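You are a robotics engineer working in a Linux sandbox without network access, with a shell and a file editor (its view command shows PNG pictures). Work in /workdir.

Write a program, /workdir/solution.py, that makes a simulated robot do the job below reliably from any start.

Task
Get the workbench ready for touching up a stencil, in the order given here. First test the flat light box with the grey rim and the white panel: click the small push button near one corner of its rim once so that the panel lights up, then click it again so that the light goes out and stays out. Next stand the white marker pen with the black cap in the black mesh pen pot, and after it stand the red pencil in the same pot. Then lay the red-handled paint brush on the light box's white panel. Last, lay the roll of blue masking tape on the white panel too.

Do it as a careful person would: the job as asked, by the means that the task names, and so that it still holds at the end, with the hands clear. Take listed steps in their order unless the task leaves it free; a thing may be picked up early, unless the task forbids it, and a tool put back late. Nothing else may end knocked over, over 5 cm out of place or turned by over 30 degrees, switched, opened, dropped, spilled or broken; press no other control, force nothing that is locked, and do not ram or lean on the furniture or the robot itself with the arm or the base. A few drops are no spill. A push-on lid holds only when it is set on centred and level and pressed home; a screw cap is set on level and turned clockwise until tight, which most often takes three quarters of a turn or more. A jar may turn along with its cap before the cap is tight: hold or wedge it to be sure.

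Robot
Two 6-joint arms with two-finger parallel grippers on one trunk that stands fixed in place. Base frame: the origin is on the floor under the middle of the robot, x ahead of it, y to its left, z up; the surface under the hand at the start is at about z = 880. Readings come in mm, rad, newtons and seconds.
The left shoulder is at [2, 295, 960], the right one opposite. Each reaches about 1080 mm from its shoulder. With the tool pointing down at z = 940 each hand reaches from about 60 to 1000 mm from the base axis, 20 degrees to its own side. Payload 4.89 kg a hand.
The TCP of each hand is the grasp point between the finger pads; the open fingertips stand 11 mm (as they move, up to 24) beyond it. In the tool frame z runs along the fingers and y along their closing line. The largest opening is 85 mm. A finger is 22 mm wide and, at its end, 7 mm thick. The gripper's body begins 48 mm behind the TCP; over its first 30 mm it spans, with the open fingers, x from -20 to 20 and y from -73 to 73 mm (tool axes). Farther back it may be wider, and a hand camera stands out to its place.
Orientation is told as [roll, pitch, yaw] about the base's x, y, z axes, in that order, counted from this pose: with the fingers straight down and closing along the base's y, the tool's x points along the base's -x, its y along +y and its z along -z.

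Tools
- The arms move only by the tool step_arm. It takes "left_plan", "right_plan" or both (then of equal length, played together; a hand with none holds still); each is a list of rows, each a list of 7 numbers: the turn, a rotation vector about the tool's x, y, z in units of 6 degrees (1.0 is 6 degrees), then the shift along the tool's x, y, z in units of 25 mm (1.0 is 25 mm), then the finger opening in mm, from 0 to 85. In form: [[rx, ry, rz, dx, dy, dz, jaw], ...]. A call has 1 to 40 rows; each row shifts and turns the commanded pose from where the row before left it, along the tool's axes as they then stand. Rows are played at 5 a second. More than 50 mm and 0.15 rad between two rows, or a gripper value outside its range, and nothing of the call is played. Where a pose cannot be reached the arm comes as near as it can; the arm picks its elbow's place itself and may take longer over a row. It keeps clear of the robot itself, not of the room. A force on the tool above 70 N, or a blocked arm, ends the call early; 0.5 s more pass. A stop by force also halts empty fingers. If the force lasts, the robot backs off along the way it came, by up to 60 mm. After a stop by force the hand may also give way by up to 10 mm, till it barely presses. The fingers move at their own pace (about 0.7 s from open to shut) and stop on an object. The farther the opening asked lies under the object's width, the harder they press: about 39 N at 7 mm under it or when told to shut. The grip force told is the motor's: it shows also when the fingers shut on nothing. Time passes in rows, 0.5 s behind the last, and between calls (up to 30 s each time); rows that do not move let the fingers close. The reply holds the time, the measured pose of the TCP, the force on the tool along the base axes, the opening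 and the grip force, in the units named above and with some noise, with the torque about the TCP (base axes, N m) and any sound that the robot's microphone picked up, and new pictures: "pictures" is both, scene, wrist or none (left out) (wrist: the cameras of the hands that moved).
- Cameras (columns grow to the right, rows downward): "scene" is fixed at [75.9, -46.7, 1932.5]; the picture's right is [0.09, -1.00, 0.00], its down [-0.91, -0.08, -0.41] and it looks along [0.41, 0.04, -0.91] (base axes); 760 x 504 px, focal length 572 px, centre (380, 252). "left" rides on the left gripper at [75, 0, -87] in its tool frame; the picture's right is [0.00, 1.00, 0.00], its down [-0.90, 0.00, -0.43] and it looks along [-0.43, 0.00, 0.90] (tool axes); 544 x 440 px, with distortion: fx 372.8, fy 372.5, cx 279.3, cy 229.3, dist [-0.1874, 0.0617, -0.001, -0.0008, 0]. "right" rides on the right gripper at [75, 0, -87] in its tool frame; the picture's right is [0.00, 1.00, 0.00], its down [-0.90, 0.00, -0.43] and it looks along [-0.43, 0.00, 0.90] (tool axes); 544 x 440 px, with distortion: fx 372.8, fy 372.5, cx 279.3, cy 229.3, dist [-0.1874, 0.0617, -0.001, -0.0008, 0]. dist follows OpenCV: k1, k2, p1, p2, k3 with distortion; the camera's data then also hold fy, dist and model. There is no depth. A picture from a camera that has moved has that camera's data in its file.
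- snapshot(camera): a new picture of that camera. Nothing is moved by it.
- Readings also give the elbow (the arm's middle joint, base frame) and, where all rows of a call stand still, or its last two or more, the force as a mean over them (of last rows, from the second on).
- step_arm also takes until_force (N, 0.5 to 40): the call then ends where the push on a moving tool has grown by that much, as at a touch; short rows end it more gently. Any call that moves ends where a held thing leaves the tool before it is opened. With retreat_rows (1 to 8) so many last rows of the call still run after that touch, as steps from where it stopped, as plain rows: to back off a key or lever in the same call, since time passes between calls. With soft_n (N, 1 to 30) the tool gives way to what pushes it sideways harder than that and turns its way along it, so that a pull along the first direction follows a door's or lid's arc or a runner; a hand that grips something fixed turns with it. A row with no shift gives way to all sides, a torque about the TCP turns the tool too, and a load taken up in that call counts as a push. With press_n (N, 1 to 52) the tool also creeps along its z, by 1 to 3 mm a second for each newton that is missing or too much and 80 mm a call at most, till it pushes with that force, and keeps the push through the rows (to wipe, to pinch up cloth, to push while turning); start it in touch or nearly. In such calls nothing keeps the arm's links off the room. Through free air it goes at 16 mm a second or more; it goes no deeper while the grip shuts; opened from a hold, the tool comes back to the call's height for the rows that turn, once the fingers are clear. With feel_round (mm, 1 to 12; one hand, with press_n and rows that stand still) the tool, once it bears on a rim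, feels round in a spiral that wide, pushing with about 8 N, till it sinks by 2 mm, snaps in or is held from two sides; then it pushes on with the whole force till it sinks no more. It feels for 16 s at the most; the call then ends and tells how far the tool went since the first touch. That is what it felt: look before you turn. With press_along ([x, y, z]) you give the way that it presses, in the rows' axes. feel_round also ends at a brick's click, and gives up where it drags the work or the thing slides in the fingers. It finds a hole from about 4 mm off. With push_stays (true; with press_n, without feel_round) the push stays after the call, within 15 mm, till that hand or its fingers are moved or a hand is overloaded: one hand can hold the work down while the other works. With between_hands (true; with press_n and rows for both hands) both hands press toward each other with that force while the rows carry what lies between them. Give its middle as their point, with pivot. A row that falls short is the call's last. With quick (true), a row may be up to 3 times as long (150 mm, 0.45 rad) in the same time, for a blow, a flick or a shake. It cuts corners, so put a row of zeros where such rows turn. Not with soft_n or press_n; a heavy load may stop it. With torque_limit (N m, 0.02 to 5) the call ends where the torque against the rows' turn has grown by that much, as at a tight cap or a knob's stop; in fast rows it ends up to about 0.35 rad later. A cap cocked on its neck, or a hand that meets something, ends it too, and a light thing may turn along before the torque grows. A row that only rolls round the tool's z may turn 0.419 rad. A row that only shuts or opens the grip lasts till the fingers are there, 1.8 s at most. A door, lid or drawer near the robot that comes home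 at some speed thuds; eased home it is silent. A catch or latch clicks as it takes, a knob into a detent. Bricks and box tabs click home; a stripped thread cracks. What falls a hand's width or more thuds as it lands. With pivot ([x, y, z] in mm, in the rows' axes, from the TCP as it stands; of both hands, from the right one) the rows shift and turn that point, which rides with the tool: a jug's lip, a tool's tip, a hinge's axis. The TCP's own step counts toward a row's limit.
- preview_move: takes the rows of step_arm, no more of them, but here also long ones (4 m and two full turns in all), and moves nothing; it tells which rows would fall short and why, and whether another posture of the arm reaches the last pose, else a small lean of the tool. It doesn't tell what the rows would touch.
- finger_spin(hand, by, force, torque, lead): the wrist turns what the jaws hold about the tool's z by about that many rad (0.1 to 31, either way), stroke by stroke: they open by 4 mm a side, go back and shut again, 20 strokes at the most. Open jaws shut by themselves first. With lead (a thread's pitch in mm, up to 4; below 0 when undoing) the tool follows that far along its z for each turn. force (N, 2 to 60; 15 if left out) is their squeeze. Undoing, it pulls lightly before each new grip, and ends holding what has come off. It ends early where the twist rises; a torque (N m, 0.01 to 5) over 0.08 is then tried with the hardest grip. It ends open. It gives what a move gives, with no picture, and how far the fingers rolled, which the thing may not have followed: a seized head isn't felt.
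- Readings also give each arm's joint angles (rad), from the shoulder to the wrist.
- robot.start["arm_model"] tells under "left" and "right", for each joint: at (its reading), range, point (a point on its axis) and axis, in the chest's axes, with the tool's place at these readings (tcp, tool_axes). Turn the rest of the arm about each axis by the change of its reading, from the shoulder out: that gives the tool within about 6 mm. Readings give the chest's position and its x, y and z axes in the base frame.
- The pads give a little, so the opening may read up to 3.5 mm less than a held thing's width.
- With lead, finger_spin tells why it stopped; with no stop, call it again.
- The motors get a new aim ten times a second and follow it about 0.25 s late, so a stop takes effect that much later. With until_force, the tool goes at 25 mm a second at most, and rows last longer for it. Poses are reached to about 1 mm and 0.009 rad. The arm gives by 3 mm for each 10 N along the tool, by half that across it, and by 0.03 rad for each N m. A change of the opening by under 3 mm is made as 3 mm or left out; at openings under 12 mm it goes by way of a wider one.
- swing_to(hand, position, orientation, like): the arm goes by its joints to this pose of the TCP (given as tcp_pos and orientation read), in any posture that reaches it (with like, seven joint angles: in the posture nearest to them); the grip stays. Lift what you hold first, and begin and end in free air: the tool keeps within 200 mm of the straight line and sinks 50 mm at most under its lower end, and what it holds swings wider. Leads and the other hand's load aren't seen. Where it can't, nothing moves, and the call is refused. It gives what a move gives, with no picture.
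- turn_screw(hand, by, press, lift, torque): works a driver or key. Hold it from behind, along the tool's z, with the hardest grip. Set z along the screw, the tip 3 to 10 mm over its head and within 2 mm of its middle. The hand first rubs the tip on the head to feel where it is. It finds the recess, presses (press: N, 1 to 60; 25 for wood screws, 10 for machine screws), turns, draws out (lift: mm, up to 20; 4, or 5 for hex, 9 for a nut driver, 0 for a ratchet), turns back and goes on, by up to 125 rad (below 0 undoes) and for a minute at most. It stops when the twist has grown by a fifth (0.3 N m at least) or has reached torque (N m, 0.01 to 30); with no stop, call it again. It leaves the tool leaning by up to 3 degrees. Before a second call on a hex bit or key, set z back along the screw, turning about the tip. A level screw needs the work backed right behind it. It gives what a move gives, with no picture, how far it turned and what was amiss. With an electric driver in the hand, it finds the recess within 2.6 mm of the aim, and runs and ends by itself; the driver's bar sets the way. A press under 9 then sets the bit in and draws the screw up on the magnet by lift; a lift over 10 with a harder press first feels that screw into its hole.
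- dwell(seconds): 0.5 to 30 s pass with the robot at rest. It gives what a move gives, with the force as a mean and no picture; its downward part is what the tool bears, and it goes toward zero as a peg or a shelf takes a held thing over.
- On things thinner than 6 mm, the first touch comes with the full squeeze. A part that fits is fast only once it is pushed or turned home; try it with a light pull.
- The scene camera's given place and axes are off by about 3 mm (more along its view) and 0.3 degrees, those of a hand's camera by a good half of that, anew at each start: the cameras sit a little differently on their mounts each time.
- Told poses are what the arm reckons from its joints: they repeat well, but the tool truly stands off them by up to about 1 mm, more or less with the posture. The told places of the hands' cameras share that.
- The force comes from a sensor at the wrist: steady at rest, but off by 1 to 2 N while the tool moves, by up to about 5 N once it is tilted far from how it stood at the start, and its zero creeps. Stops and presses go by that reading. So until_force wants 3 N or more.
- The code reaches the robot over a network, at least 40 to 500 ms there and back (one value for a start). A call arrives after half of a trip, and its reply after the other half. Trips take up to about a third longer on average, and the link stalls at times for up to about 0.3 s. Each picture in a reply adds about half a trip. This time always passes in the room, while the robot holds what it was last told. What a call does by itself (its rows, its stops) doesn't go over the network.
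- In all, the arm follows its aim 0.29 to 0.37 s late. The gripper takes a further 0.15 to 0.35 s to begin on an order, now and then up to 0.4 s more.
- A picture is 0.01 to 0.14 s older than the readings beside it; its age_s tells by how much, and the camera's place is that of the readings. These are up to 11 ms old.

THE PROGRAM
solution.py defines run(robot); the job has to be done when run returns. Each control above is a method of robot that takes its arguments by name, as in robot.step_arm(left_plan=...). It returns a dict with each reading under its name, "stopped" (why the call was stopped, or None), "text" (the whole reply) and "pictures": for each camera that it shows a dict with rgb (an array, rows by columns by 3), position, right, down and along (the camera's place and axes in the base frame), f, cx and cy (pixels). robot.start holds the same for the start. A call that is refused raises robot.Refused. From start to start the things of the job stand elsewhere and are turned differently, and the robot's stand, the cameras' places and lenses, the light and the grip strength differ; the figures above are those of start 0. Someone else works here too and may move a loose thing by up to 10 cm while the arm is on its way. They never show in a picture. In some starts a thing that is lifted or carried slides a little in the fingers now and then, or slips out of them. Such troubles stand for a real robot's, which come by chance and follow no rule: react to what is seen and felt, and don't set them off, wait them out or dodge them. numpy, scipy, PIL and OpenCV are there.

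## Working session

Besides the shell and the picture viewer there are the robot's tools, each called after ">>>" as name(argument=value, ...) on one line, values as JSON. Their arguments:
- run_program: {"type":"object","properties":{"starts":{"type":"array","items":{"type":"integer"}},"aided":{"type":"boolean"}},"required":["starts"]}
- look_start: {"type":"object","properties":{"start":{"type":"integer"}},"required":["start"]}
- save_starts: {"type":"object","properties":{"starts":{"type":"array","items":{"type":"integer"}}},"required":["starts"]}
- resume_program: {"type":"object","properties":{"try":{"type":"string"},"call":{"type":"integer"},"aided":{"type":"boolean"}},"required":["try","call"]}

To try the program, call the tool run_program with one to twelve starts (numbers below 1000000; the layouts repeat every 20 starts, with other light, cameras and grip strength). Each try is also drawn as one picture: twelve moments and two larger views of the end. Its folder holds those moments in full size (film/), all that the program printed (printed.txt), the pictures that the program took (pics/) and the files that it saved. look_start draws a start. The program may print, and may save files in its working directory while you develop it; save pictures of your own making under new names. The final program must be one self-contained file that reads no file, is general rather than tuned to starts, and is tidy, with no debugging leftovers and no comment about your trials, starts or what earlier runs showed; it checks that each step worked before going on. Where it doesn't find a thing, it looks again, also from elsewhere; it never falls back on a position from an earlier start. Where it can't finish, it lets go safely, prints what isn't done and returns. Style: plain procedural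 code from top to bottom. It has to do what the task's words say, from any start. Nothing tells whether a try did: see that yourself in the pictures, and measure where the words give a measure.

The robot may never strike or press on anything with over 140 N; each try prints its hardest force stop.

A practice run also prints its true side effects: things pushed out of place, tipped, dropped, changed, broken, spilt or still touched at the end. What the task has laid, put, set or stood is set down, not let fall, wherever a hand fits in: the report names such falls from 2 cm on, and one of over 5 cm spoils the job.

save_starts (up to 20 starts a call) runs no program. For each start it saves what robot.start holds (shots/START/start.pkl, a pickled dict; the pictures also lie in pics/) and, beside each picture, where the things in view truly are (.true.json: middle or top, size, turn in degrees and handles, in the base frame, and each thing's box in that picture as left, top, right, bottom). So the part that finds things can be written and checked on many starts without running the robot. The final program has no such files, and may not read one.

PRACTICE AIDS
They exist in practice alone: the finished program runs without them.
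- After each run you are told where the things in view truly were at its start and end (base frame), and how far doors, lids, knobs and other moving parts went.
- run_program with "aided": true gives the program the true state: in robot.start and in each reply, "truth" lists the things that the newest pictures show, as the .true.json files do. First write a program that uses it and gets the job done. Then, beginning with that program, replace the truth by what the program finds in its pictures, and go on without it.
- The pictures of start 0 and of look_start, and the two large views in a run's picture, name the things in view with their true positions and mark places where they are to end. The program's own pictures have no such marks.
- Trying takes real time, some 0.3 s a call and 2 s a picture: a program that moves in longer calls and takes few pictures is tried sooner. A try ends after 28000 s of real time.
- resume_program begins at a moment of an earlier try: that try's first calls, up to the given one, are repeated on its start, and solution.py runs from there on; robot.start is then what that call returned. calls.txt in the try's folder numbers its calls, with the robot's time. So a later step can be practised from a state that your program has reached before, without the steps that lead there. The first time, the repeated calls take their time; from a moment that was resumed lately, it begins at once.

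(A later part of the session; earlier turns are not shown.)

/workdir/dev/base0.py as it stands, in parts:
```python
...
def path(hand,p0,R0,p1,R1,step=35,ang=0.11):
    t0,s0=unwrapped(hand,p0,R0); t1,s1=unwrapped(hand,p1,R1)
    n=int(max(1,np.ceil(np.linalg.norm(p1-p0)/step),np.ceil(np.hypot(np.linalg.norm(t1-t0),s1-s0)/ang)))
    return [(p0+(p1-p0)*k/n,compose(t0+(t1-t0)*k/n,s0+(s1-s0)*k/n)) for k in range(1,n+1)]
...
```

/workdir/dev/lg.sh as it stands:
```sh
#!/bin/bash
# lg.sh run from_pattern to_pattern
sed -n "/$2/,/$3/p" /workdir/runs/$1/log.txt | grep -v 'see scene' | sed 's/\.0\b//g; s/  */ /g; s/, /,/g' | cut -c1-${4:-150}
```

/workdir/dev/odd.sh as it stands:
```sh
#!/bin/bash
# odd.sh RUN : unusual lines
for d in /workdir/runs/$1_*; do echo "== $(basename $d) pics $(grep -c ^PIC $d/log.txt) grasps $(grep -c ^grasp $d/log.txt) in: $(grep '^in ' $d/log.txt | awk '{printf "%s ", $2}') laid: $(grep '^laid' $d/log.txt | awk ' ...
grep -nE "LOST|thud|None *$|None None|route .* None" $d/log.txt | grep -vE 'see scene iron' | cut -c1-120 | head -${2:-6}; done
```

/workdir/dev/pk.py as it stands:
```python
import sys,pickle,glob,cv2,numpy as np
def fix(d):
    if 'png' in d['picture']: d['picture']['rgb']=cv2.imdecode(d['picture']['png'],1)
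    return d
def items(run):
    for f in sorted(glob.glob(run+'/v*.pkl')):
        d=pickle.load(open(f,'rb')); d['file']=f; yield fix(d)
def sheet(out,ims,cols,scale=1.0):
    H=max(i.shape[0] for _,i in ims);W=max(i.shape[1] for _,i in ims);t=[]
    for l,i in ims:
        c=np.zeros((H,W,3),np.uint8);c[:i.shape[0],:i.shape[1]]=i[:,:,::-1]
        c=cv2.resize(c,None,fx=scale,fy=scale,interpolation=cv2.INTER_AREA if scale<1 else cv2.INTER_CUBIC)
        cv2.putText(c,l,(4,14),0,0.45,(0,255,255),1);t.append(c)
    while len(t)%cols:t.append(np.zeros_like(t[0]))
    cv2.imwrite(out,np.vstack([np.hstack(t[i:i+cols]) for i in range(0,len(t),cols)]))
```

>>> run_program(starts=[40,42,44,47,52,53,54,55,56,57,58,59], aided=true)

```text
start 40: the program ran to its end; ended at 254 s after 108 calls; force stops 0; side effects: none; picture: runs/014_start40/film.png
truly, at the start (base frame, mm): light box power button middle [770.0, 55.0, 902.0], slid to -0.0 (shut 0.0, open 2.0); black marker middle [398.0, 5.0, 888.0], turned 90.0 degrees; pen pot middle [408.0, 91.0, 929.0], turned 87.0 degrees; pencil middle [306.0, -275.0, 884.0], turned 6.0 degrees; paint brush middle [273.0, -28.0, 888.0], turned -105.0 degrees; light box top top [621.0, -110.0, 902.0], turned 90.0 degrees; masking tape middle [274.0, 208.0, 906.0], turned 73.0 degrees; iron heat dial middle [540.0, 235.0, 967.0], turned to 0.0 degrees (shut 0.0, open 270.0); light box middle [630.0, -110.0, 891.0], turned 90.0 degrees; iron middle [555.0, 235.0, 964.0], turned 180.0 degrees; marker cap middle [448.0, 5.0, 888.0], turned 90.0 degrees; ceramic iron rest middle [555.0, 235.0, 884.0], turned 90.0 degrees
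truly, at the end (base frame, mm): light box power button middle [770.0, 55.0, 902.0], slid to -0.0 (shut 0.0, open 2.0); black marker middle [424.0, 91.0, 945.0], turned 8.0 degrees; pen pot middle [408.0, 91.0, 929.0], turned 87.0 degrees; pencil middle [424.0, 79.0, 958.0], turned 3.0 degrees; paint brush middle [575.0, -152.0, 910.0], turned -90.0 degrees; light box top top [621.0, -110.0, 902.0], turned 90.0 degrees; masking tape middle [669.0, -12.0, 914.0], turned 74.0 degrees; iron heat dial middle [541.0, 235.0, 967.0], turned to 0.0 degrees (shut 0.0, open 270.0); mixing cup middle [345.0, 450.0, 928.0], turned 90.0 degrees; iron middle [555.0, 235.0, 964.0], turned 180.0 degrees; iron cord middle [577.0, 287.0, 902.0]; marker cap middle [441.0, 91.0, 993.0], turned 8.0 degrees; heat gun switch middle [609.0, 444.0, 932.0], slid to -0.0 (shut 0.0, open 12.0); heat gun middle [606.0, 506.0, 911.0], turned 90.0 degrees; ceramic iron rest middle [555.0, 235.0, 884.0], turned 90.0 degrees; stirring stick middle [270.0, 450.0, 882.0], turned 90.0 degrees
truly, parts that move: light box power button slides from 0 (shut) to 2 (open) mm: -0 at the start, -0 to 1.3 on the way, -0 at the end; iron heat dial turns from 0 (shut) to 270 (open) degrees: 0 at the start, 0 to 0 on the way, 0 at the end; heat gun switch slides from 0 (shut) to 12 (open) mm: -0 at the start, -0 to -0 on the way, -0 at the end; kitchen scale tare button slides from 0 (shut) to 2 (open) mm: -0 at the start, -0 to -0 on the way, -0 at the end
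All steps are done.

start 42: the program ran to its end; ended at 322 s after 122 calls; force stops 0; side effects: none; picture: runs/014_start42/film.png
truly, at the start (base frame, mm): light box power button middle [770.0, 55.0, 902.0], slid to -0.0 (shut 0.0, open 2.0); black marker middle [398.0, 5.0, 888.0], turned 90.0 degrees; pen pot middle [400.0, 90.0, 929.0], turned -21.0 degrees; pencil middle [397.0, -223.0, 884.0], turned 84.0 degrees; paint brush middle [280.0, -37.0, 888.0], turned 98.0 degrees; light box top top [621.0, -110.0, 902.0], turned 90.0 degrees; masking tape middle [274.0, 208.0, 906.0], turned 73.0 degrees; marker cap middle [448.0, 5.0, 888.0], turned 90.0 degrees; light box middle [630.0, -110.0, 891.0], turned 90.0 degrees; iron heat dial middle [540.0, 235.0, 967.0], turned to 0.0 degrees (shut 0.0, open 270.0); iron middle [555.0, 235.0, 964.0], turned 180.0 degrees
truly, at the end (base frame, mm): light box power button middle [770.0, 55.0, 902.0], slid to -0.0 (shut 0.0, open 2.0); black marker middle [415.0, 92.0, 945.0], turned 9.0 degrees; pen pot middle [400.0, 90.0, 929.0], turned -21.0 degrees; pencil middle [384.0, 97.0, 956.0], turned 134.0 degrees; paint brush middle [576.0, -156.0, 910.0], turned 90.0 degrees; light box top top [621.0, -110.0, 902.0], turned 90.0 degrees; masking tape middle [668.0, -13.0, 914.0], turned 75.0 degrees; iron heat dial middle [543.0, 238.0, 967.0], turned to 0.0 degrees (shut 0.0, open 270.0); mixing cup middle [345.0, 450.0, 928.0], turned 90.0 degrees; iron middle [558.0, 237.0, 964.0], turned 178.0 degrees; iron cord middle [564.0, 290.0, 905.0]; marker cap middle [433.0, 93.0, 992.0], turned 9.0 degrees; heat gun switch middle [609.0, 444.0, 932.0], slid to -0.0 (shut 0.0, open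 12.0); heat gun middle [606.0, 506.0, 911.0], turned 90.0 degrees; ceramic iron rest middle [555.0, 235.0, 884.0], turned 90.0 degrees; stirring stick middle [270.0, 450.0, 882.0], turned 90.0 degrees
truly, parts that move: light box power button slides from 0 (shut) to 2 (open) mm: -0 at the start, -0 to 2 on the way, -0 at the end; iron heat dial turns from 0 (shut) to 270 (open) degrees: 0 at the start, 0 to 0 on the way, 0 at the end; heat gun switch slides from 0 (shut) to 12 (open) mm: -0 at the start, -0 to -0 on the way, -0 at the end; kitchen scale tare button slides from 0 (shut) to 2 (open) mm: -0 at the start, -0 to -0 on the way, -0 at the end
All steps are done.

start 44: the program ran to its end; ended at 252 s after 111 calls; force stops 0; side effects: none; picture: runs/014_start44/film.png
truly, at the start (base frame, mm): light box power button middle [770.0, 55.0, 902.0], slid to -0.0 (shut 0.0, open 2.0); black marker middle [398.0, 5.0, 888.0], turned 90.0 degrees; pen pot middle [380.0, 110.0, 929.0], turned 90.0 degrees; pencil middle [389.0, -193.0, 884.0], turned -128.0 degrees; paint brush middle [290.0, -50.0, 888.0], turned 90.0 degrees; light box top top [621.0, -110.0, 902.0], turned 90.0 degrees; masking tape middle [274.0, 208.0, 906.0], turned 73.0 degrees; iron heat dial middle [540.0, 235.0, 967.0], turned to 0.0 degrees (shut 0.0, open 270.0); iron middle [555.0, 235.0, 964.0], turned 180.0 degrees; iron cord middle [570.0, 295.0, 901.0]; ceramic iron rest middle [555.0, 235.0, 884.0], turned 90.0 degrees; heat gun switch middle [609.0, 444.0, 932.0], slid to -0.0 (shut 0.0, open 12.0); mixing cup middle [345.0, 450.0, 928.0], turned 90.0 degrees; heat gun middle [606.0, 506.0, 911.0], turned 90.0 degrees; iron plug middle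 [838.0, 210.0, 1060.0], turned -90.0 degrees; marker cap middle [448.0, 5.0, 888.0], turned 90.0 degrees
truly, at the end (base frame, mm): light box power button middle [770.0, 55.0, 902.0], slid to -0.0 (shut 0.0, open 2.0); black marker middle [396.0, 111.0, 945.0], turned 26.0 degrees; pen pot middle [380.0, 110.0, 929.0], turned 90.0 degrees; pencil middle [390.0, 124.0, 956.0], turned -154.0 degrees; paint brush middle [577.0, -155.0, 910.0], turned 91.0 degrees; light box top top [621.0, -110.0, 902.0], turned 90.0 degrees; masking tape middle [670.0, -10.0, 914.0], turned 74.0 degrees; iron heat dial middle [540.0, 236.0, 967.0], turned to 0.0 degrees (shut 0.0, open 270.0); mixing cup middle [345.0, 450.0, 928.0], turned 90.0 degrees; iron cord middle [549.0, 281.0, 909.0]; marker cap middle [412.0, 115.0, 993.0], turned 26.0 degrees; iron middle [555.0, 236.0, 964.0], turned 179.0 degrees; heat gun switch middle [609.0, 444.0, 932.0], slid to -0.0 (shut 0.0, open 12.0); heat gun middle [606.0, 506.0, 911.0], turned 90.0 degrees; ceramic iron rest middle [555.0, 235.0, 884.0], turned 90.0 degrees; stirring stick middle [270.0, 450.0, 882.0], turned 90.0 degrees
truly, parts that move: light box power button slides from 0 (shut) to 2 (open) mm: -0 at the start, -0 to 1.2 on the way, -0 at the end; iron heat dial turns from 0 (shut) to 270 (open) degrees: 0 at the start, 0 to 0 on the way, 0 at the end; heat gun switch slides from 0 (shut) to 12 (open) mm: -0 at the start, -0 to -0 on the way, -0 at the end; kitchen scale tare button slides from 0 (shut) to 2 (open) mm: -0 at the start, -0 to -0 on the way, -0 at the end
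All steps are done.

start 47: the program ran to its end; ended at 255 s after 109 calls; force stops 0; side effects: none; picture: runs/014_start47/film.png
truly, at the start (base frame, mm): light box power button middle [820.0, -45.0, 902.0], slid to -0.0 (shut 0.0, open 2.0); black marker middle [448.0, -95.0, 888.0], turned 90.0 degrees; pen pot middle [430.0, -25.0, 929.0], turned -97.0 degrees; pencil middle [382.0, -367.0, 884.0], turned 5.0 degrees; paint brush middle [303.0, -92.0, 888.0], turned 83.0 degrees; light box top top [671.0, -210.0, 902.0], turned 90.0 degrees; masking tape middle [324.0, 108.0, 906.0], turned 73.0 degrees; iron heat dial middle [590.0, 135.0, 967.0], turned to 0.0 degrees (shut 0.0, open 270.0); iron middle [605.0, 135.0, 964.0], turned 180.0 degrees; iron cord middle [620.0, 195.0, 901.0]; ceramic iron rest middle [605.0, 135.0, 884.0], turned 90.0 degrees; light box middle [680.0, -210.0, 891.0], turned 90.0 degrees; mixing cup middle [395.0, 350.0, 928.0], turned 90.0 degrees; marker cap middle [498.0, -95.0, 888.0], turned 90.0 degrees; heat gun switch middle [659.0, 344.0, 932.0], slid to -0.0 (shut 0.0, open 12.0); stirring stick middle [320.0, 350.0, 882.0], turned 90.0 degrees
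truly, at the end (base frame, mm): light box power button middle [820.0, -45.0, 902.0], slid to -0.0 (shut 0.0, open 2.0); black marker middle [443.0, -36.0, 946.0], turned 5.0 degrees; pen pot middle [430.0, -25.0, 929.0], turned -97.0 degrees; pencil middle [448.0, -24.0, 956.0], turned -21.0 degrees; paint brush middle [625.0, -255.0, 910.0], turned 91.0 degrees; light box top top [671.0, -210.0, 902.0], turned 90.0 degrees; masking tape middle [720.0, -112.0, 914.0], turned 44.0 degrees; mixing cup middle [395.0, 350.0, 928.0], turned 90.0 degrees; stirring stick middle [320.0, 350.0, 882.0], turned 90.0 degrees; kitchen scale tare button middle [339.0, 475.0, 899.0], slid to -0.0 (shut 0.0, open 2.0); heat gun middle [656.0, 406.0, 911.0], turned 90.0 degrees; kitchen scale middle [425.0, 530.0, 889.0], turned -90.0 degrees; heat gun switch middle [659.0, 344.0, 932.0], slid to -0.0 (shut 0.0, open 12.0); iron heat dial middle [591.0, 136.0, 967.0], turned to 0.0 degrees (shut 0.0, open 270.0); marker cap middle [458.0, -41.0, 994.0], turned 5.0 degrees; iron cord middle [620.0, 187.0, 907.0]
truly, parts that move: light box power button slides from 0 (shut) to 2 (open) mm: -0 at the start, -0 to 1.2 on the way, -0 at the end; iron heat dial turns from 0 (shut) to 270 (open) degrees: 0 at the start, 0 to 0 on the way, 0 at the end; heat gun switch slides from 0 (shut) to 12 (open) mm: -0 at the start, -0 to -0 on the way, -0 at the end; kitchen scale tare button slides from 0 (shut) to 2 (open) mm: -0 at the start, -0 to -0 on the way, -0 at the end
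All steps are done.

start 52: the program ran to its end; ended at 290 s after 111 calls; force stops 0; side effects: none; picture: runs/014_start52/film.png
truly, at the start (base frame, mm): light box power button middle [820.0, 55.0, 902.0], slid to -0.0 (shut 0.0, open 2.0); black marker middle [448.0, 5.0, 888.0], turned 90.0 degrees; pen pot middle [367.0, 81.0, 929.0], turned -176.0 degrees; pencil middle [437.0, -181.0, 884.0], turned -77.0 degrees; paint brush middle [361.0, -145.0, 888.0], turned 90.0 degrees; light box top top [671.0, -110.0, 902.0], turned 90.0 degrees; masking tape middle [324.0, 208.0, 906.0], turned 73.0 degrees; iron heat dial middle [590.0, 235.0, 967.0], turned to 0.0 degrees (shut 0.0, open 270.0); iron middle [605.0, 235.0, 964.0], turned 180.0 degrees; ceramic iron rest middle [605.0, 235.0, 884.0], turned 90.0 degrees; iron cord middle [620.0, 295.0, 901.0]; marker cap middle [498.0, 5.0, 888.0], turned 90.0 degrees; funnel middle [775.0, 210.0, 1492.0], turned -90.0 degrees; iron plug middle [888.0, 210.0, 1060.0], turned -90.0 degrees; heat gun switch middle [659.0, 444.0, 932.0], slid to -0.0 (shut 0.0, open 12.0); kitchen timer middle [775.0, 350.0, 1447.0], turned -90.0 degrees
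truly, at the end (base frame, mm): light box power button middle [820.0, 55.0, 902.0], slid to -0.0 (shut 0.0, open 2.0); black marker middle [380.0, 92.0, 945.0], turned 25.0 degrees; pen pot middle [367.0, 83.0, 929.0], turned -176.0 degrees; pencil middle [360.0, 96.0, 955.0], turned -63.0 degrees; paint brush middle [622.0, -156.0, 910.0], turned 90.0 degrees; light box top top [671.0, -110.0, 902.0], turned 90.0 degrees; masking tape middle [719.0, -10.0, 914.0], turned 50.0 degrees; mixing cup middle [395.0, 450.0, 928.0], turned 90.0 degrees; iron heat dial middle [582.0, 233.0, 967.0], turned to 0.0 degrees (shut 0.0, open 270.0); marker cap middle [396.0, 96.0, 993.0], turned 25.0 degrees; stirring stick middle [320.0, 450.0, 882.0], turned 90.0 degrees; iron cord middle [608.0, 274.0, 920.0]; iron middle [597.0, 233.0, 964.0], turned -180.0 degrees; heat gun middle [656.0, 506.0, 911.0], turned 90.0 degrees; heat gun switch middle [659.0, 444.0, 932.0], slid to -0.0 (shut 0.0, open 12.0); ceramic iron rest middle [605.0, 235.0, 884.0], turned 90.0 degrees
truly, parts that move: light box power button slides from 0 (shut) to 2 (open) mm: -0 at the start, -0 to 1.6 on the way, -0 at the end; iron heat dial turns from 0 (shut) to 270 (open) degrees: 0 at the start, 0 to 0 on the way, 0 at the end; heat gun switch slides from 0 (shut) to 12 (open) mm: -0 at the start, -0 to -0 on the way, -0 at the end; kitchen scale tare button slides from 0 (shut) to 2 (open) mm: -0 at the start, -0 to -0 on the way, -0 at the end
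All steps are done.

start 53: the program ran to its end; ended at 260 s after 109 calls; force stops 0; side effects: none; picture: runs/014_start53/film.png
truly, at the start (base frame, mm): light box power button middle [820.0, 5.0, 902.0], slid to -0.0 (shut 0.0, open 2.0); black marker middle [448.0, -45.0, 888.0], turned 90.0 degrees; pen pot middle [430.0, 60.0, 929.0], turned 90.0 degrees; pencil middle [398.0, -351.0, 884.0], turned -176.0 degrees; paint brush middle [340.0, -100.0, 888.0], turned 90.0 degrees; light box top top [671.0, -160.0, 902.0], turned 90.0 degrees; masking tape middle [327.0, 151.0, 904.0], turned 77.0 degrees; tub of green ink middle [775.0, -370.0, 1471.0], turned -90.0 degrees; iron heat dial middle [590.0, 185.0, 967.0], turned to 0.0 degrees (shut 0.0, open 270.0); light box middle [680.0, -160.0, 891.0], turned 90.0 degrees; marker cap middle [498.0, -45.0, 888.0], turned 90.0 degrees; tub of black ink middle [775.0, -485.0, 1471.0], turned -90.0 degrees; lid middle [775.0, -370.0, 1511.0], turned -90.0 degrees; spare black shirt panel middle [579.0, -585.0, 880.0], its own corners [[843.0, -786.0, 880.0], [848.0, -388.0, 880.0], [314.0, -413.0, 880.0], [314.0, -750.0, 880.0]], 100% lying open; iron middle [605.0, 185.0, 964.0], turned 180.0 degrees
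truly, at the end (base frame, mm): light box power button middle [820.0, 5.0, 902.0], slid to -0.0 (shut 0.0, open 2.0); black marker middle [444.0, 66.0, 945.0], turned 25.0 degrees; pen pot middle [430.0, 60.0, 929.0], turned 90.0 degrees; pencil middle [446.0, 55.0, 956.0], turned -174.0 degrees; paint brush middle [622.0, -204.0, 910.0], turned 90.0 degrees; light box top top [671.0, -160.0, 902.0], turned 90.0 degrees; masking tape middle [717.0, -59.0, 914.0], turned 74.0 degrees; mixing cup middle [395.0, 400.0, 928.0], turned 90.0 degrees; stirring stick middle [320.0, 400.0, 882.0], turned 90.0 degrees; iron heat dial middle [591.0, 186.0, 967.0], turned to 0.0 degrees (shut 0.0, open 270.0); kitchen scale tare button middle [339.0, 525.0, 899.0], slid to -0.0 (shut 0.0, open 2.0); heat gun middle [656.0, 456.0, 911.0], turned 90.0 degrees; marker cap middle [460.0, 71.0, 992.0], turned 25.0 degrees; iron cord middle [605.0, 232.0, 907.0]; heat gun switch middle [659.0, 394.0, 932.0], slid to -0.0 (shut 0.0, open 12.0); iron middle [606.0, 186.0, 964.0], turned 180.0 degrees
truly, parts that move: light box power button slides from 0 (shut) to 2 (open) mm: -0 at the start, -0 to 1.6 on the way, -0 at the end; iron heat dial turns from 0 (shut) to 270 (open) degrees: 0 at the start, 0 to 0 on the way, 0 at the end; kitchen scale tare button slides from 0 (shut) to 2 (open) mm: -0 at the start, -0 to -0 on the way, -0 at the end; heat gun switch slides from 0 (shut) to 12 (open) mm: -0 at the start, -0 to -0 on the way, -0 at the end
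All steps are done.

start 54: the program ran to its end; ended at 261 s after 107 calls; force stops 0; side effects: none; picture: runs/014_start54/film.png
truly, at the start (base frame, mm): light box power button middle [720.0, 5.0, 902.0], slid to -0.0 (shut 0.0, open 2.0); black marker middle [348.0, -45.0, 888.0], turned 90.0 degrees; pen pot middle [330.0, 60.0, 929.0], turned 90.0 degrees; pencil middle [346.0, -189.0, 884.0], turned 105.0 degrees; paint brush middle [243.0, -216.0, 888.0], turned 110.0 degrees; light box top top [571.0, -160.0, 902.0], turned 90.0 degrees; masking tape middle [227.0, 151.0, 903.0], turned 77.0 degrees; iron heat dial middle [490.0, 185.0, 967.0], turned to 0.0 degrees (shut 0.0, open 270.0); funnel middle [675.0, 160.0, 1492.0], turned -90.0 degrees; iron middle [505.0, 185.0, 964.0], turned 180.0 degrees; measuring jug middle [675.0, -30.0, 1502.0], turned -90.0 degrees; marker cap middle [398.0, -45.0, 888.0], turned 90.0 degrees; ceramic iron rest middle [505.0, 185.0, 884.0], turned 90.0 degrees; iron cord middle [519.0, 243.0, 901.0]; light box middle [580.0, -160.0, 891.0], turned 90.0 degrees
truly, at the end (base frame, mm): light box power button middle [720.0, 5.0, 902.0], slid to -0.0 (shut 0.0, open 2.0); black marker middle [343.0, 66.0, 945.0], turned 25.0 degrees; pen pot middle [330.0, 60.0, 929.0], turned 90.0 degrees; pencil middle [343.0, 52.0, 955.0], turned 165.0 degrees; paint brush middle [525.0, -210.0, 910.0], turned 91.0 degrees; light box top top [571.0, -160.0, 902.0], turned 90.0 degrees; masking tape middle [620.0, -63.0, 914.0], turned 75.0 degrees; iron heat dial middle [490.0, 186.0, 967.0], turned to 0.0 degrees (shut 0.0, open 270.0); heat gun switch middle [559.0, 394.0, 932.0], slid to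 -0.0 (shut 0.0, open 12.0); mixing cup middle [295.0, 400.0, 928.0], turned 90.0 degrees; heat gun middle [556.0, 456.0, 911.0], turned 90.0 degrees; iron cord middle [504.0, 233.0, 909.0]; iron middle [505.0, 186.0, 964.0], turned 180.0 degrees; ceramic iron rest middle [505.0, 185.0, 884.0], turned 90.0 degrees; steel plate for the heat gun middle [552.0, 470.0, 881.0], turned 90.0 degrees; marker cap middle [360.0, 71.0, 992.0], turned 25.0 degrees
truly, parts that move: light box power button slides from 0 (shut) to 2 (open) mm: -0 at the start, -0 to 0.9 on the way, -0 at the end; iron heat dial turns from 0 (shut) to 270 (open) degrees: 0 at the start, 0 to 0 on the way, 0 at the end; heat gun switch slides from 0 (shut) to 12 (open) mm: -0 at the start, -0 to -0 on the way, -0 at the end
All steps are done.

start 55: the program ran to its end; ended at 268 s after 115 calls; force stops 0; side effects: none; picture: runs/014_start55/film.png
truly, at the start (base frame, mm): light box power button middle [720.0, 105.0, 902.0], slid to -0.0 (shut 0.0, open 2.0); black marker middle [348.0, 55.0, 888.0], turned 90.0 degrees; pen pot middle [334.0, 133.0, 929.0], turned 108.0 degrees; pencil middle [304.0, -219.0, 884.0], turned 162.0 degrees; paint brush middle [240.0, 0.0, 888.0], turned 90.0 degrees; light box top top [571.0, -60.0, 902.0], turned 90.0 degrees; masking tape middle [223.0, 263.0, 906.0], turned 72.0 degrees; iron heat dial middle [490.0, 285.0, 967.0], turned to 0.0 degrees (shut 0.0, open 270.0); iron middle [505.0, 285.0, 964.0], turned 180.0 degrees; iron plug middle [788.0, 260.0, 1060.0], turned -90.0 degrees; ceramic iron rest middle [505.0, 285.0, 884.0], turned 90.0 degrees; iron cord middle [521.0, 347.0, 901.0]; funnel middle [675.0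, 260.0, 1492.0], turned -90.0 degrees; heat gun switch middle [559.0, 494.0, 932.0], slid to -0.0 (shut 0.0, open 12.0); marker cap middle [398.0, 55.0, 888.0], turned 90.0 degrees; heat gun middle [556.0, 556.0, 911.0], turned 90.0 degrees
truly, at the end (base frame, mm): light box power button middle [720.0, 105.0, 902.0], slid to -0.0 (shut 0.0, open 2.0); black marker middle [348.0, 141.0, 945.0], turned 9.0 degrees; pen pot middle [334.0, 133.0, 929.0], turned 108.0 degrees; pencil middle [349.0, 126.0, 955.0], turned 177.0 degrees; paint brush middle [523.0, -103.0, 910.0], turned 90.0 degrees; light box top top [571.0, -60.0, 902.0], turned 90.0 degrees; masking tape middle [621.0, 41.0, 914.0], turned 75.0 degrees; iron heat dial middle [490.0, 286.0, 967.0], turned to 0.0 degrees (shut 0.0, open 270.0); iron middle [505.0, 286.0, 964.0], turned 180.0 degrees; iron cord middle [520.0, 339.0, 908.0]; marker cap middle [364.0, 145.0, 993.0], turned 9.0 degrees; ceramic iron rest middle [505.0, 285.0, 884.0], turned 90.0 degrees; mixing cup middle [295.0, 500.0, 928.0], turned 90.0 degrees; spare black shirt panel middle [479.0, -485.0, 880.0], its own corners [[743.0, -686.0, 880.0], [748.0, -288.0, 880.0], [214.0, -313.0, 880.0], [214.0, -650.0, 880.0]], 100% lying open; stirring stick middle [220.0, 500.0, 882.0], turned 90.0 degrees; steel plate for the heat gun middle [552.0, 570.0, 881.0], turned 90.0 degrees
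truly, parts that move: light box power button slides from 0 (shut) to 2 (open) mm: -0 at the start, -0 to 1.5 on the way, -0 at the end; iron heat dial turns from 0 (shut) to 270 (open) degrees: 0 at the start, 0 to 0 on the way, 0 at the end; heat gun switch slides from 0 (shut) to 12 (open) mm: -0 at the start, -0 to -0 on the way, -0 at the end
All steps are done.

start 56: the program ran to its end; ended at 295 s after 117 calls; force stops 0; side effects: none; picture: runs/014_start56/film.png
truly, at the start (base frame, mm): light box power button middle [720.0, 5.0, 902.0], slid to -0.0 (shut 0.0, open 2.0); black marker middle [348.0, -45.0, 888.0], turned 90.0 degrees; pen pot middle [330.0, 60.0, 929.0], turned 90.0 degrees; pencil middle [364.0, -216.0, 884.0], turned 84.0 degrees; paint brush middle [240.0, -100.0, 888.0], turned 90.0 degrees; light box top top [571.0, -160.0, 902.0], turned 90.0 degrees; masking tape middle [224.0, 158.0, 906.0], turned 73.0 degrees; iron heat dial middle [490.0, 185.0, 967.0], turned to 0.0 degrees (shut 0.0, open 270.0); iron middle [505.0, 185.0, 964.0], turned 180.0 degrees; ceramic iron rest middle [505.0, 185.0, 884.0], turned 90.0 degrees; iron cord middle [520.0, 245.0, 901.0]; funnel middle [675.0, 160.0, 1492.0], turned -90.0 degrees; iron plug middle [788.0, 160.0, 1060.0], turned -90.0 degrees; marker cap middle [398.0, -45.0, 888.0], turned 90.0 degrees; heat gun switch middle [559.0, 394.0, 932.0], slid to -0.0 (shut 0.0, open 12.0); measuring jug middle [675.0, -30.0, 1502.0], turned -90.0 degrees
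truly, at the end (base frame, mm): light box power button middle [720.0, 5.0, 902.0], slid to -0.0 (shut 0.0, open 2.0); black marker middle [345.0, 62.0, 945.0], turned 20.0 degrees; pen pot middle [330.0, 60.0, 929.0], turned 90.0 degrees; pencil middle [347.0, 36.0, 967.0], turned 149.0 degrees; paint brush middle [526.0, -203.0, 910.0], turned 90.0 degrees; light box top top [571.0, -160.0, 902.0], turned 90.0 degrees; masking tape middle [621.0, -59.0, 914.0], turned 74.0 degrees; iron heat dial middle [491.0, 186.0, 967.0], turned to 0.0 degrees (shut 0.0, open 270.0); heat gun switch middle [559.0, 394.0, 932.0], slid to -0.0 (shut 0.0, open 12.0); mixing cup middle [295.0, 400.0, 928.0], turned 90.0 degrees; heat gun middle [556.0, 456.0, 911.0], turned 90.0 degrees; iron cord middle [523.0, 239.0, 906.0]; iron middle [506.0, 186.0, 964.0], turned 180.0 degrees; ceramic iron rest middle [505.0, 185.0, 884.0], turned 90.0 degrees; steel plate for the heat gun middle [552.0, 470.0, 881.0], turned 90.0 degrees; marker cap middle [362.0, 66.0, 993.0], turned 20.0 degrees
truly, parts that move: light box power button slides from 0 (shut) to 2 (open) mm: -0 at the start, -0 to 0.9 on the way, -0 at the end; iron heat dial turns from 0 (shut) to 270 (open) degrees: 0 at the start, 0 to 0 on the way, 0 at the end; heat gun switch slides from 0 (shut) to 12 (open) mm: -0 at the start, -0 to -0 on the way, -0 at the end
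All steps are done.

start 57: the program ran to its end; ended at 294 s after 119 calls; force stops 0; side effects: none; picture: runs/014_start57/film.png
truly, at the start (base frame, mm): light box power button middle [770.0, 105.0, 902.0], slid to -0.0 (shut 0.0, open 2.0); black marker middle [398.0, 55.0, 888.0], turned 90.0 degrees; pen pot middle [380.0, 160.0, 929.0], turned 90.0 degrees; pencil middle [349.0, -95.0, 884.0], turned 85.0 degrees; paint brush middle [290.0, 0.0, 888.0], turned 90.0 degrees; light box top top [621.0, -60.0, 902.0], turned 90.0 degrees; masking tape middle [274.0, 258.0, 906.0], turned 73.0 degrees; iron heat dial middle [540.0, 285.0, 967.0], turned to 0.0 degrees (shut 0.0, open 270.0); iron middle [555.0, 285.0, 964.0], turned 180.0 degrees; iron cord middle [570.0, 345.0, 901.0]; ceramic iron rest middle [555.0, 285.0, 884.0], turned 90.0 degrees; heat gun switch middle [609.0, 494.0, 932.0], slid to -0.0 (shut 0.0, open 12.0); mixing cup middle [345.0, 500.0, 928.0], turned 90.0 degrees; iron plug middle [838.0, 260.0, 1060.0], turned -90.0 degrees; heat gun middle [606.0, 556.0, 911.0], turned 90.0 degrees; marker cap middle [448.0, 55.0, 888.0], turned 90.0 degrees
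truly, at the end (base frame, mm): light box power button middle [770.0, 105.0, 902.0], slid to -0.0 (shut 0.0, open 2.0); black marker middle [395.0, 165.0, 945.0], turned 24.0 degrees; pen pot middle [380.0, 160.0, 929.0], turned 90.0 degrees; pencil middle [396.0, 153.0, 956.0], turned -178.0 degrees; paint brush middle [573.0, -103.0, 910.0], turned 89.0 degrees; light box top top [621.0, -60.0, 902.0], turned 90.0 degrees; masking tape middle [668.0, 39.0, 914.0], turned 84.0 degrees; iron heat dial middle [541.0, 286.0, 967.0], turned to 0.0 degrees (shut 0.0, open 270.0); marker cap middle [411.0, 169.0, 993.0], turned 24.0 degrees; iron middle [556.0, 286.0, 964.0], turned 180.0 degrees; mixing cup middle [345.0, 500.0, 928.0], turned 90.0 degrees; iron cord middle [573.0, 337.0, 903.0]; ceramic iron rest middle [555.0, 285.0, 884.0], turned 90.0 degrees; spare black shirt panel middle [529.0, -485.0, 880.0], its own corners [[793.0, -686.0, 880.0], [798.0, -288.0, 880.0], [264.0, -313.0, 880.0], [264.0, -650.0, 880.0]], 100% lying open; heat gun switch middle [609.0, 494.0, 932.0], slid to -0.0 (shut 0.0, open 12.0); heat gun middle [606.0, 556.0, 911.0], turned 90.0 degrees
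truly, parts that move: light box power button slides from 0 (shut) to 2 (open) mm: -0 at the start, -0 to 1.5 on the way, -0 at the end; iron heat dial turns from 0 (shut) to 270 (open) degrees: 0 at the start, 0 to 0 on the way, 0 at the end; heat gun switch slides from 0 (shut) to 12 (open) mm: -0 at the start, -0 to -0 on the way, -0 at the end; kitchen scale tare button slides from 0 (shut) to 2 (open) mm: -0 at the start, -0 to -0 on the way, -0 at the end
All steps are done.

start 58: the program ran to its end; ended at 273 s after 108 calls; force stops 0; side effects: none; picture: runs/014_start58/film.png
truly, at the start (base frame, mm): light box power button middle [720.0, 55.0, 902.0], slid to -0.0 (shut 0.0, open 2.0); black marker middle [348.0, 5.0, 888.0], turned 90.0 degrees; pen pot middle [291.0, 72.0, 929.0], turned -87.0 degrees; pencil middle [358.0, -144.0, 884.0], turned 89.0 degrees; paint brush middle [233.0, -220.0, 888.0], turned -89.0 degrees; light box top top [571.0, -110.0, 902.0], turned 90.0 degrees; masking tape middle [224.0, 208.0, 906.0], turned 73.0 degrees; iron heat dial middle [490.0, 235.0, 967.0], turned to 0.0 degrees (shut 0.0, open 270.0); iron middle [505.0, 235.0, 964.0], turned 180.0 degrees; funnel middle [675.0, 210.0, 1492.0], turned -90.0 degrees; ceramic iron rest middle [505.0, 235.0, 884.0], turned 90.0 degrees; iron cord middle [520.0, 295.0, 901.0]; light box middle [580.0, -110.0, 891.0], turned 90.0 degrees; iron plug middle [788.0, 210.0, 1060.0], turned -90.0 degrees; marker cap middle [398.0, 5.0, 888.0], turned 90.0 degrees; heat gun switch middle [559.0, 444.0, 932.0], slid to -0.0 (shut 0.0, open 12.0)
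truly, at the end (base frame, mm): light box power button middle [720.0, 55.0, 902.0], slid to -0.0 (shut 0.0, open 2.0); black marker middle [308.0, 74.0, 945.0], turned 9.0 degrees; pen pot middle [291.0, 72.0, 929.0], turned -86.0 degrees; pencil middle [297.0, 56.0, 955.0], turned 135.0 degrees; paint brush middle [525.0, -152.0, 910.0], turned -90.0 degrees; light box top top [571.0, -110.0, 902.0], turned 90.0 degrees; masking tape middle [620.0, -10.0, 914.0], turned 76.0 degrees; iron heat dial middle [491.0, 236.0, 967.0], turned to 0.0 degrees (shut 0.0, open 270.0); iron middle [506.0, 236.0, 964.0], turned 179.0 degrees; iron cord middle [522.0, 287.0, 907.0]; mixing cup middle [295.0, 450.0, 928.0], turned 90.0 degrees; heat gun middle [556.0, 506.0, 911.0], turned 90.0 degrees; ceramic iron rest middle [505.0, 235.0, 884.0], turned 90.0 degrees; marker cap middle [324.0, 74.0, 993.0], turned 9.0 degrees; spare black shirt panel middle [479.0, -535.0, 880.0], its own corners [[743.0, -736.0, 880.0], [748.0, -338.0, 880.0], [214.0, -363.0, 880.0], [214.0, -700.0, 880.0]], 100% lying open; steel plate for the heat gun middle [552.0, 520.0, 881.0], turned 90.0 degrees
truly, parts that move: light box power button slides from 0 (shut) to 2 (open) mm: -0 at the start, -0 to 1.5 on the way, -0 at the end; iron heat dial turns from 0 (shut) to 270 (open) degrees: 0 at the start, 0 to 0 on the way, 0 at the end; heat gun switch slides from 0 (shut) to 12 (open) mm: -0 at the start, -0 to -0 on the way, -0 at the end; kitchen scale tare button slides from 0 (shut) to 2 (open) mm: -0 at the start, -0 to -0 on the way, -0 at the end
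All steps are done.

start 59: the program ran to its end; ended at 277 s after 128 calls; force stops 0; side effects: paint brush was let fall 3 cm into its place; picture: runs/014_start59/film.png
truly, at the start (base frame, mm): light box power button middle [820.0, 55.0, 902.0], slid to -0.0 (shut 0.0, open 2.0); black marker middle [448.0, 5.0, 888.0], turned 90.0 degrees; pen pot middle [439.0, 89.0, 929.0], turned -82.0 degrees; pencil middle [416.0, -110.0, 884.0], turned 101.0 degrees; paint brush middle [315.0, -11.0, 888.0], turned -80.0 degrees; light box top top [671.0, -110.0, 902.0], turned 90.0 degrees; masking tape middle [324.0, 208.0, 906.0], turned 73.0 degrees; iron heat dial middle [590.0, 235.0, 967.0], turned to 0.0 degrees (shut 0.0, open 270.0); iron middle [605.0, 235.0, 964.0], turned 180.0 degrees; iron cord middle [620.0, 295.0, 901.0]; mixing cup middle [395.0, 450.0, 928.0], turned 90.0 degrees; ceramic iron rest middle [605.0, 235.0, 884.0], turned 90.0 degrees; heat gun middle [656.0, 506.0, 911.0], turned 90.0 degrees; light box middle [680.0, -110.0, 891.0], turned 90.0 degrees; kitchen timer middle [775.0, 350.0, 1447.0], turned -90.0 degrees; stirring stick middle [320.0, 450.0, 882.0], turned 90.0 degrees
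truly, at the end (base frame, mm): light box power button middle [820.0, 55.0, 902.0], slid to -0.0 (shut 0.0, open 2.0); black marker middle [453.0, 97.0, 946.0], turned 26.0 degrees; pen pot middle [439.0, 89.0, 929.0], turned -82.0 degrees; pencil middle [454.0, 86.0, 955.0], turned -178.0 degrees; paint brush middle [495.0, -121.0, 888.0], turned -93.0 degrees; light box top top [671.0, -110.0, 902.0], turned 90.0 degrees; masking tape middle [324.0, 208.0, 906.0], turned 73.0 degrees; mixing cup middle [395.0, 450.0, 928.0], turned 90.0 degrees; iron heat dial middle [590.0, 235.0, 967.0], turned to 0.0 degrees (shut 0.0, open 270.0); marker cap middle [468.0, 102.0, 993.0], turned 26.0 degrees; stirring stick middle [320.0, 450.0, 882.0], turned 90.0 degrees; iron middle [605.0, 235.0, 964.0], turned 180.0 degrees; iron cord middle [620.0, 295.0, 901.0]; heat gun middle [656.0, 506.0, 911.0], turned 90.0 degrees; ceramic iron rest middle [605.0, 235.0, 884.0], turned 90.0 degrees; kitchen scale tare button middle [339.0, 575.0, 899.0], slid to -0.0 (shut 0.0, open 2.0)
truly, parts that move: light box power button slides from 0 (shut) to 2 (open) mm: -0 at the start, -0 to 1.6 on the way, -0 at the end; iron heat dial turns from 0 (shut) to 270 (open) degrees: 0 at the start, 0 to 0 on the way, 0 at the end; kitchen scale tare button slides from 0 (shut) to 2 (open) mm: -0 at the start, -0 to -0 on the way, -0 at the end
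Not done: lay the brush on the panel; lay the tape on the panel.
```

```bash
cd /workdir && dev/odd.sh 014 4; dev/lg.sh 014_start59 'STEP brush' 'XXX' 150 | grep -vE 'standing|route' | head -60; grep -n "" runs/014_start59/calls.txt | sed -n '84,96p' | cut -c1-120
```

```text
== 014_start40 pics 34 grasps 9 in: -1.2 -3.6  laid: -0.6 -1.1  glow: 1.64 2.23 1.62 
== 014_start42 pics 38 grasps 11 in: -1.1 -2.8  laid: 0.1 -1.8  glow: 1.67 2.63 1.68 
115:LOST pencil
119:    see any pencil standing (-0.01, 1.0) None 
== 014_start44 pics 36 grasps 9 in: 0.6 -1.1  laid: -0.6 -2.0  glow: 1.73 2.73 1.73 
11:    see scene pencil  (0.48, 1.0) None 
43:    see scene pencil  (0.47, 1.0) None 
90:    see scene pencil  (0.48, 1.0) None 
98:    see scene pencil  (0.48, 1.0) None 
== 014_start47 pics 34 grasps 9 in: 1.3 -1.5  laid: -0.1 1.4  glow: 1.64 2.46 1.64 
== 014_start52 pics 35 grasps 10 in: -7.5 -6.1  laid: -0.5 -5.1  glow: 1.66 2.48 1.68 
== 014_start53 pics 34 grasps 9 in: 1.3 -2.5  laid: -0.2 -0.2  glow: 1.82 2.8 1.84 
== 014_start54 pics 34 grasps 9 in: 0.5 -3.3  laid: -0.4 -2.3  glow: 1.78 2.67 1.77 
== 014_start55 pics 37 grasps 11 in: -1.9 -2.5  laid: -0.3 0.3  glow: 1.6 2.48 1.61 
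153:    see right brush low None None 
232:    see scene pot  (0.42, 1.0) None 
234:    see any marker standing (0.59, 0.14) None 
235:    see any pencil standing (0.59, 0.14) None 
== 014_start56 pics 37 grasps 9 in: -0.8 -2.7  laid: -0.4 1.0  glow: 1.71 2.66 1.72 
136:    see any pencil standing (0.51, 1.0) None 
151:    see any pencil standing (0.48, 1.0) None 
180:    see any pencil standing (0.49, 1.0) None 
195:    see any pencil standing (0.52, 1.0) None 
== 014_start57 pics 39 grasps 13 in: -0.1 -0.8  laid: -0.6 -0.7  glow: 1.65 2.61 1.68 
111:    see right pencil low None None 
== 014_start58 pics 34 grasps 9 in: -4.7 -1.9  laid: -0.3 2.0  glow: 1.67 2.1 1.68 
== 014_start59 pics 40 grasps 12 in: -3.0 -3.3  laid:  glow: 1.73 2.36 1.73 
165:LOST brush
185:    see right brush low (0.39, 0.67) None 
203:LOST brush
225:LOST brush
STEP brush
PIC 19 scene
grasp brush right [314.2 -37.6 901.9] [-0. -0. -1.] [ 0.18 -0.98 0. ] 71
 t166 r [ 312.1 -38.1 1001.9] err [-2.1 -0.5 -0. ] F [0.3,-0.4,0] jaw 71.6 0.1 
 t167 r [ 314.4 -37.2 1001.9] err [ 0.2 0.4 -0. ] F [0.2,-0.4,0] jaw 71.6 0 
PIC 20 right
 see right brush (0.83,1) ([316,-13,888],[0.19,-0.98,0]) ERR [ 1. -2. 0.] tilt 0/90
grasp brush right [322.1 -44.6 901.9] [-0. -0. -1.] [ 0.19 -0.98 0. ] 71
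 t169 r [ 322.3 -45.1 1002.1] err [ 0.2 -0.5 0.2] F [-0.1,-0.2,0.1] jaw 71.6 0 
 t174 r [322.4 -44.7 908.8] err [ 0.3 -0.1 -1.1] F [0.3,0.1,0.8] jaw 71.6 0 
PIC 21 right
 see right brush low (0.8,0.78) ([315,-11,888],[0.18,-0.98,0]) ERR [ 0. -0. 0.] tilt 0/90
 t176 r [321.7 -44.7 902.3] err [-0.4 -0.1 0.4] F [0.1,-0.1,0.7] jaw 71.2 0 
 t178 r [321.8 -44.7 902.4] err [0.1 0. 0.1] F [0.3,0,0.5] jaw 50.8 42.4 
 t181 r [321.5 -44.7 932.4] err [-0.3 0. 0. ] F [-0.1,0,-0.8] jaw 50.8 42.3 
PIC 22 right
SPY lifted brush (array([-2.3,0.3,0.5]),1)
 t183 r [ 454.4 -148.2 959.7] err [-165.9 36. -0. ] F [-0.1,0.1,0.3] jaw 4 1.5 stopped in row 8 (right hand): the held thing left the tool; the comman
 t185 r [ 454.3 -148.1 959.7] err [-0.1 0.1 0. ] F [-0.4,-0.2,-0.1] jaw 0 33.2 
LOST brush
 t188 r [ 420.5 -344.9 1129.9] err [ 0.5 0.1 -0.1] F [0.2,0.2,0] jaw 0 33.3 
PIC 23 scene
grasp brush right [ 402.9 -113.1 901.9] [-0. -0. -1.] [ 0.17 -0.99 0. ] 71
 t195 r [ 402.6 -112.8 1002.8] err [-0.3 0.3 0.9] F [0.4,0.1,1] jaw 71.6 0 
PIC 24 right
 see right brush (0.69,1) ([405,-88,888],[0.17,-0.99,0]) ERR [ 1. -2. 0.] tilt 0/90
grasp brush right [ 410.2 -119.5 901.9] [-0. -0. -1.] [ 0.17 -0.99 0. ] 71
 t197 r [ 410.2 -119.3 1001.7] err [ 0. 0.2 -0.2] F [-0.3,0.3,0.1] jaw 71.6 0.1 
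 t201 r [ 410.7 -119.4 910.6] err [0.5 0.1 0.7] F [0.3,0,0.7] jaw 71.6 0.1 
PIC 25 right
 see right brush low (0.39,0.67) None 
 t204 r [ 410.3 -120.1 1001.7] err [ 0.1 -0.6 -0.2] F [-0.1,0,-0.5] jaw 71.6 0 
PIC 26 right
 see right brush (0.78,0.78) ([432,-138,888],[0.17,-0.99,0]) ERR [ 1. -2. 0.] tilt 0/90
grasp brush right [ 437.6 -169.4 901.9] [-0. -0. -1.] [ 0.17 -0.99 0. ] 71
 t205 r [ 437.4 -169.2 1001.6] err [-0.2 0.2 -0.3] F [0,0.5,0.4] jaw 71.6 0 
PIC 27 right
 see right brush (0.69,1) ([433,-138,888],[0.17,-0.99,0]) ERR [ 2. -2. 0.] tilt 0/90
grasp brush right [ 438.3 -169.3 901.9] [-0. -0. -1.] [ 0.17 -0.99 0. ] 71
 t207 r [ 438.2 -169.1 1002.5] err [-0.1 0.2 0.6] F [-0.2,0.2,0.2] jaw 71.6 0.2 
 t212 r [ 438.8 -168.7 908.8] err [ 0.5 0.6 -1.1] F [0,0.1,0.5] jaw 71.6 0.1 
PIC 28 right
 see right brush low (0.46,0.78) ([432,-138,888],[0.16,-0.99,0]) ERR [ 1. -2. 0.] tilt 0/90
 t214 r [ 437.9 -169.6 902.2] err [-0.4 -0.3 0.3] F [0.6,0.1,0.6] jaw 71.6 0 
 t216 r [ 438. -169.6 902.3] err [0.1 0. 0.1] F [0.7,0.2,0.7] jaw 50.8 42.4 
 t218 r [ 437.7 -169.6 922.5] err [-0.3 0. -9.8] F [0,0.1,0.3] jaw 39.6 0.5 stopped in row 7 (right hand): the held thing left the tool; the commanded
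 t219 r [ 437.7 -169.6 922.4] err [ 0. 0. -0.1] F [0,0.4,-0.1] jaw 0 26.1 
LOST brush
 t222 r [ 438. -168.7 1002.5] err [-0.3 0.6 0.6] F [-0.1,0.2,-0.2] jaw 0 26.8 
PIC 29 right
 see right brush (0.51,0.61) ([432,-138,888],[0.22,-0.98,0]) ERR [-0. -2. 0.] tilt 0/90
grasp brush right [416.4 -69.8 905. ] [-0. -0. -1.] [ 0.22 -0.98 0. ] 49
 t224 r [ 416.8 -69.8 1004.6] err [ 0.4 -0. -0.4] F [-0.1,-0.1,-0.1] jaw 48.8 0 
PIC 30 right
 see right brush (0.9,0.56) ([432,-138,888],[0.16,-0.99,0]) ERR [ 0. -2. 0.] tilt 0/90
grasp brush right [421. -68.7 905. ] [-0. -0. -1.] [ 0.16 -0.99 0. ] 49
 t225 r [ 421. -69.4 1004.6] err [ 0. -0.7 -0.4] F [-0.4,-0.3,0.6] jaw 48.8 0.1 
 t230 r [421.4 -68.3 913.6] err [0.4 0.4 0.6] F [-0.2,-0.1,0.6] jaw 48.8 0.1 
PIC 31 right
 see right brush low (0.9,0.56) ([432,-138,888],[0.17,-0.99,0]) ERR [ 0. -2. 0.] tilt 0/90
84:84 196.6 s step_arm
85:85 201.2 s step_arm
86:86 201.2 s snapshot
87:87 203.6 s step_arm
88:88 203.7 s snapshot
89:89 205.4 s step_arm
90:90 205.5 s snapshot
91:91 207.1 s step_arm
92:92 211.7 s step_arm
93:93 211.8 s snapshot
94:94 213.5 s step_arm
95:95 215.9 s step_arm
96:96 217.8 s step_arm
```

```bash
cd /workdir && dev/lg.sh 014_start59 'PIC 31' 'XXX' 170 | grep -vE 'standing' | head -50; grep "scene brush" runs/014_start59/log.txt | tail -4; python3 - <<'E'
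import sys; sys.path.insert(0,'/workdir/dev')
from pk import *
ims=[(d['file'][-8:-4]+d['camera'],d['picture']['rgb']) for d in items('/workdir/runs/014_start59') if int(d['file'][-7:-4]) in (25,28,29,32,33,34,35,36)]
sheet('/tmp/o.png',[(l,i[:440,108:652] if i.shape[1]>600 else i) for l,i in ims],4,0.72)
E
```

```text
PIC 31 right
 see right brush low (0.9,0.56) ([432,-138,888],[0.17,-0.99,0]) ERR [ 0. -2. 0.] tilt 0/90
 t232 r [420.9 -69.3 905.3] err [-0.1 -0.6 0.3] F [0.3,-0.1,0.5] jaw 48.8 0 
 t234 r [421. -69.3 905.2] err [ 0.1 0. -0.1] F [0.4,0.3,0.7] jaw 30.8 42.5 
 t237 r [420.5 -69.1 935.3] err [-0.5 0.2 0.1] F [-0.1,-0.5,-0.9] jaw 30.8 42.9 
PIC 32 right
SPY lifted brush (array([-1.7,-0.7,1. ]),0)
 route right 10 7.2 [30,35] 962
 t239 r [550. -69.3 962.4] err [-71.1 13.3 0. ] F [-0.3,0.3,0.3] jaw 0 30.9 stopped in row 7 (right hand): the held thing left the tool; the commanded pose is now the mea
 t241 r [550. -69.4 962.4] err [ 0. -0.1 0. ] F [-0.2,0.3,0.2] jaw 0 30.9 
LOST brush
 route right 13 28.9 [36,104] 1130
 t244 r [ 419.3 -345.5 1130.3] err [-0.7 -0.5 0.3] F [0,0.3,-0.2] jaw 0 30.4 
PIC 33 scene
 route right 7 83.9 [104,104] 1128
 t250 r [ 463.3 -115.6 1113.1] err [ 1.2 1. -1.9] F [0.1,-0.5,0.1] jaw 85.2 0 
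 t250 r [ 461.3 -117.1 1116.3] err [-0.8 -0.5 1.3] F [-0.2,0,0.1] jaw 85.2 0 
PIC 34 right
 see right brush (0.69,1) ([494,-123,888],[-0.04,-1,0]) ERR [-1. -2. 0.] tilt 0/90
 route right 7 83.9 [104,104] 1130
 t253 r [ 419.3 -345. 1129. ] err [-0.7 0. -1. ] F [0,0.3,0] jaw 85.2 0 
PIC 35 scene
 route right 7 83.9 [104,104] 1127
 t258 r [ 468.2 -123.1 1113.6] err [ 1.3 0. -1.4] F [0,-0.2,0.2] jaw 85.2 0 
PIC 36 right
 see right brush (0.77,1) ([495,-124,888],[-0.04,-1,0]) ERR [-0. -3. 0.] tilt 0/90
 route right 7 83.2 [103,104] 1130
 t261 r [ 419.1 -344.8 1128.6] err [-0.9 0.2 -1.4] F [0.2,0.1,0.3] jaw 85.2 0 
PIC 37 scene
 route right 7 83.9 [105,104] 1127
 t266 r [ 467.5 -124.5 1113.9] err [ 0. -0.3 -1.1] F [-0.3,-0.6,0.3] jaw 85.2 0 
PIC 38 right
 see right brush (0.78,1) ([494,-124,888],[-0.04,-1,0]) ERR [-1. -3. 0.] tilt 0/90
 route right 7 83.6 [104,104] 1130
 t269 r [ 420.9 -345. 1130.3] err [0.9 0. 0.3] F [0.1,0.3,0.2] jaw 85.2 0.2 
PIC 39 scene
 route right 7 83.9 [104,104] 1128
 t274 r [ 467.6 -123.8 1114.4] err [ 0.6 0.5 -0.6] F [0,-0.3,0.2] jaw 85.2 0 
PIC 40 right
 see right brush (0.77,1) ([495,-124,888],[-0.04,-1,0]) ERR [-0. -3. 0.] tilt 0/90
 route right 7 83.9 [104,104] 1130
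 t277 r [ 419.5 -345.6 1130. ] err [-0.5 -0.6 0. ] F [0.1,0.5,0.2] jaw 85.2 0 
    see scene brush  (0.84, 1.0) ([489.0, -117.0, 888.0], [-0.03, -1.0, 0.0]) ERR [-6.  4.  0.] tilt 0/90
    see scene brush  (0.85, 1.0) ([489.0, -117.0, 888.0], [-0.03, -1.0, 0.0]) ERR [-6.  4.  0.] tilt 0/90
    see scene brush  (0.85, 1.0) ([489.0, -117.0, 888.0], [-0.03, -1.0, 0.0]) ERR [-6.  4.  0.] tilt 0/90
    see scene brush  (0.85, 1.0) ([489.0, -117.0, 888.0], [-0.03, -1.0, 0.0]) ERR [-6.  4.  0.] tilt 0/90
```

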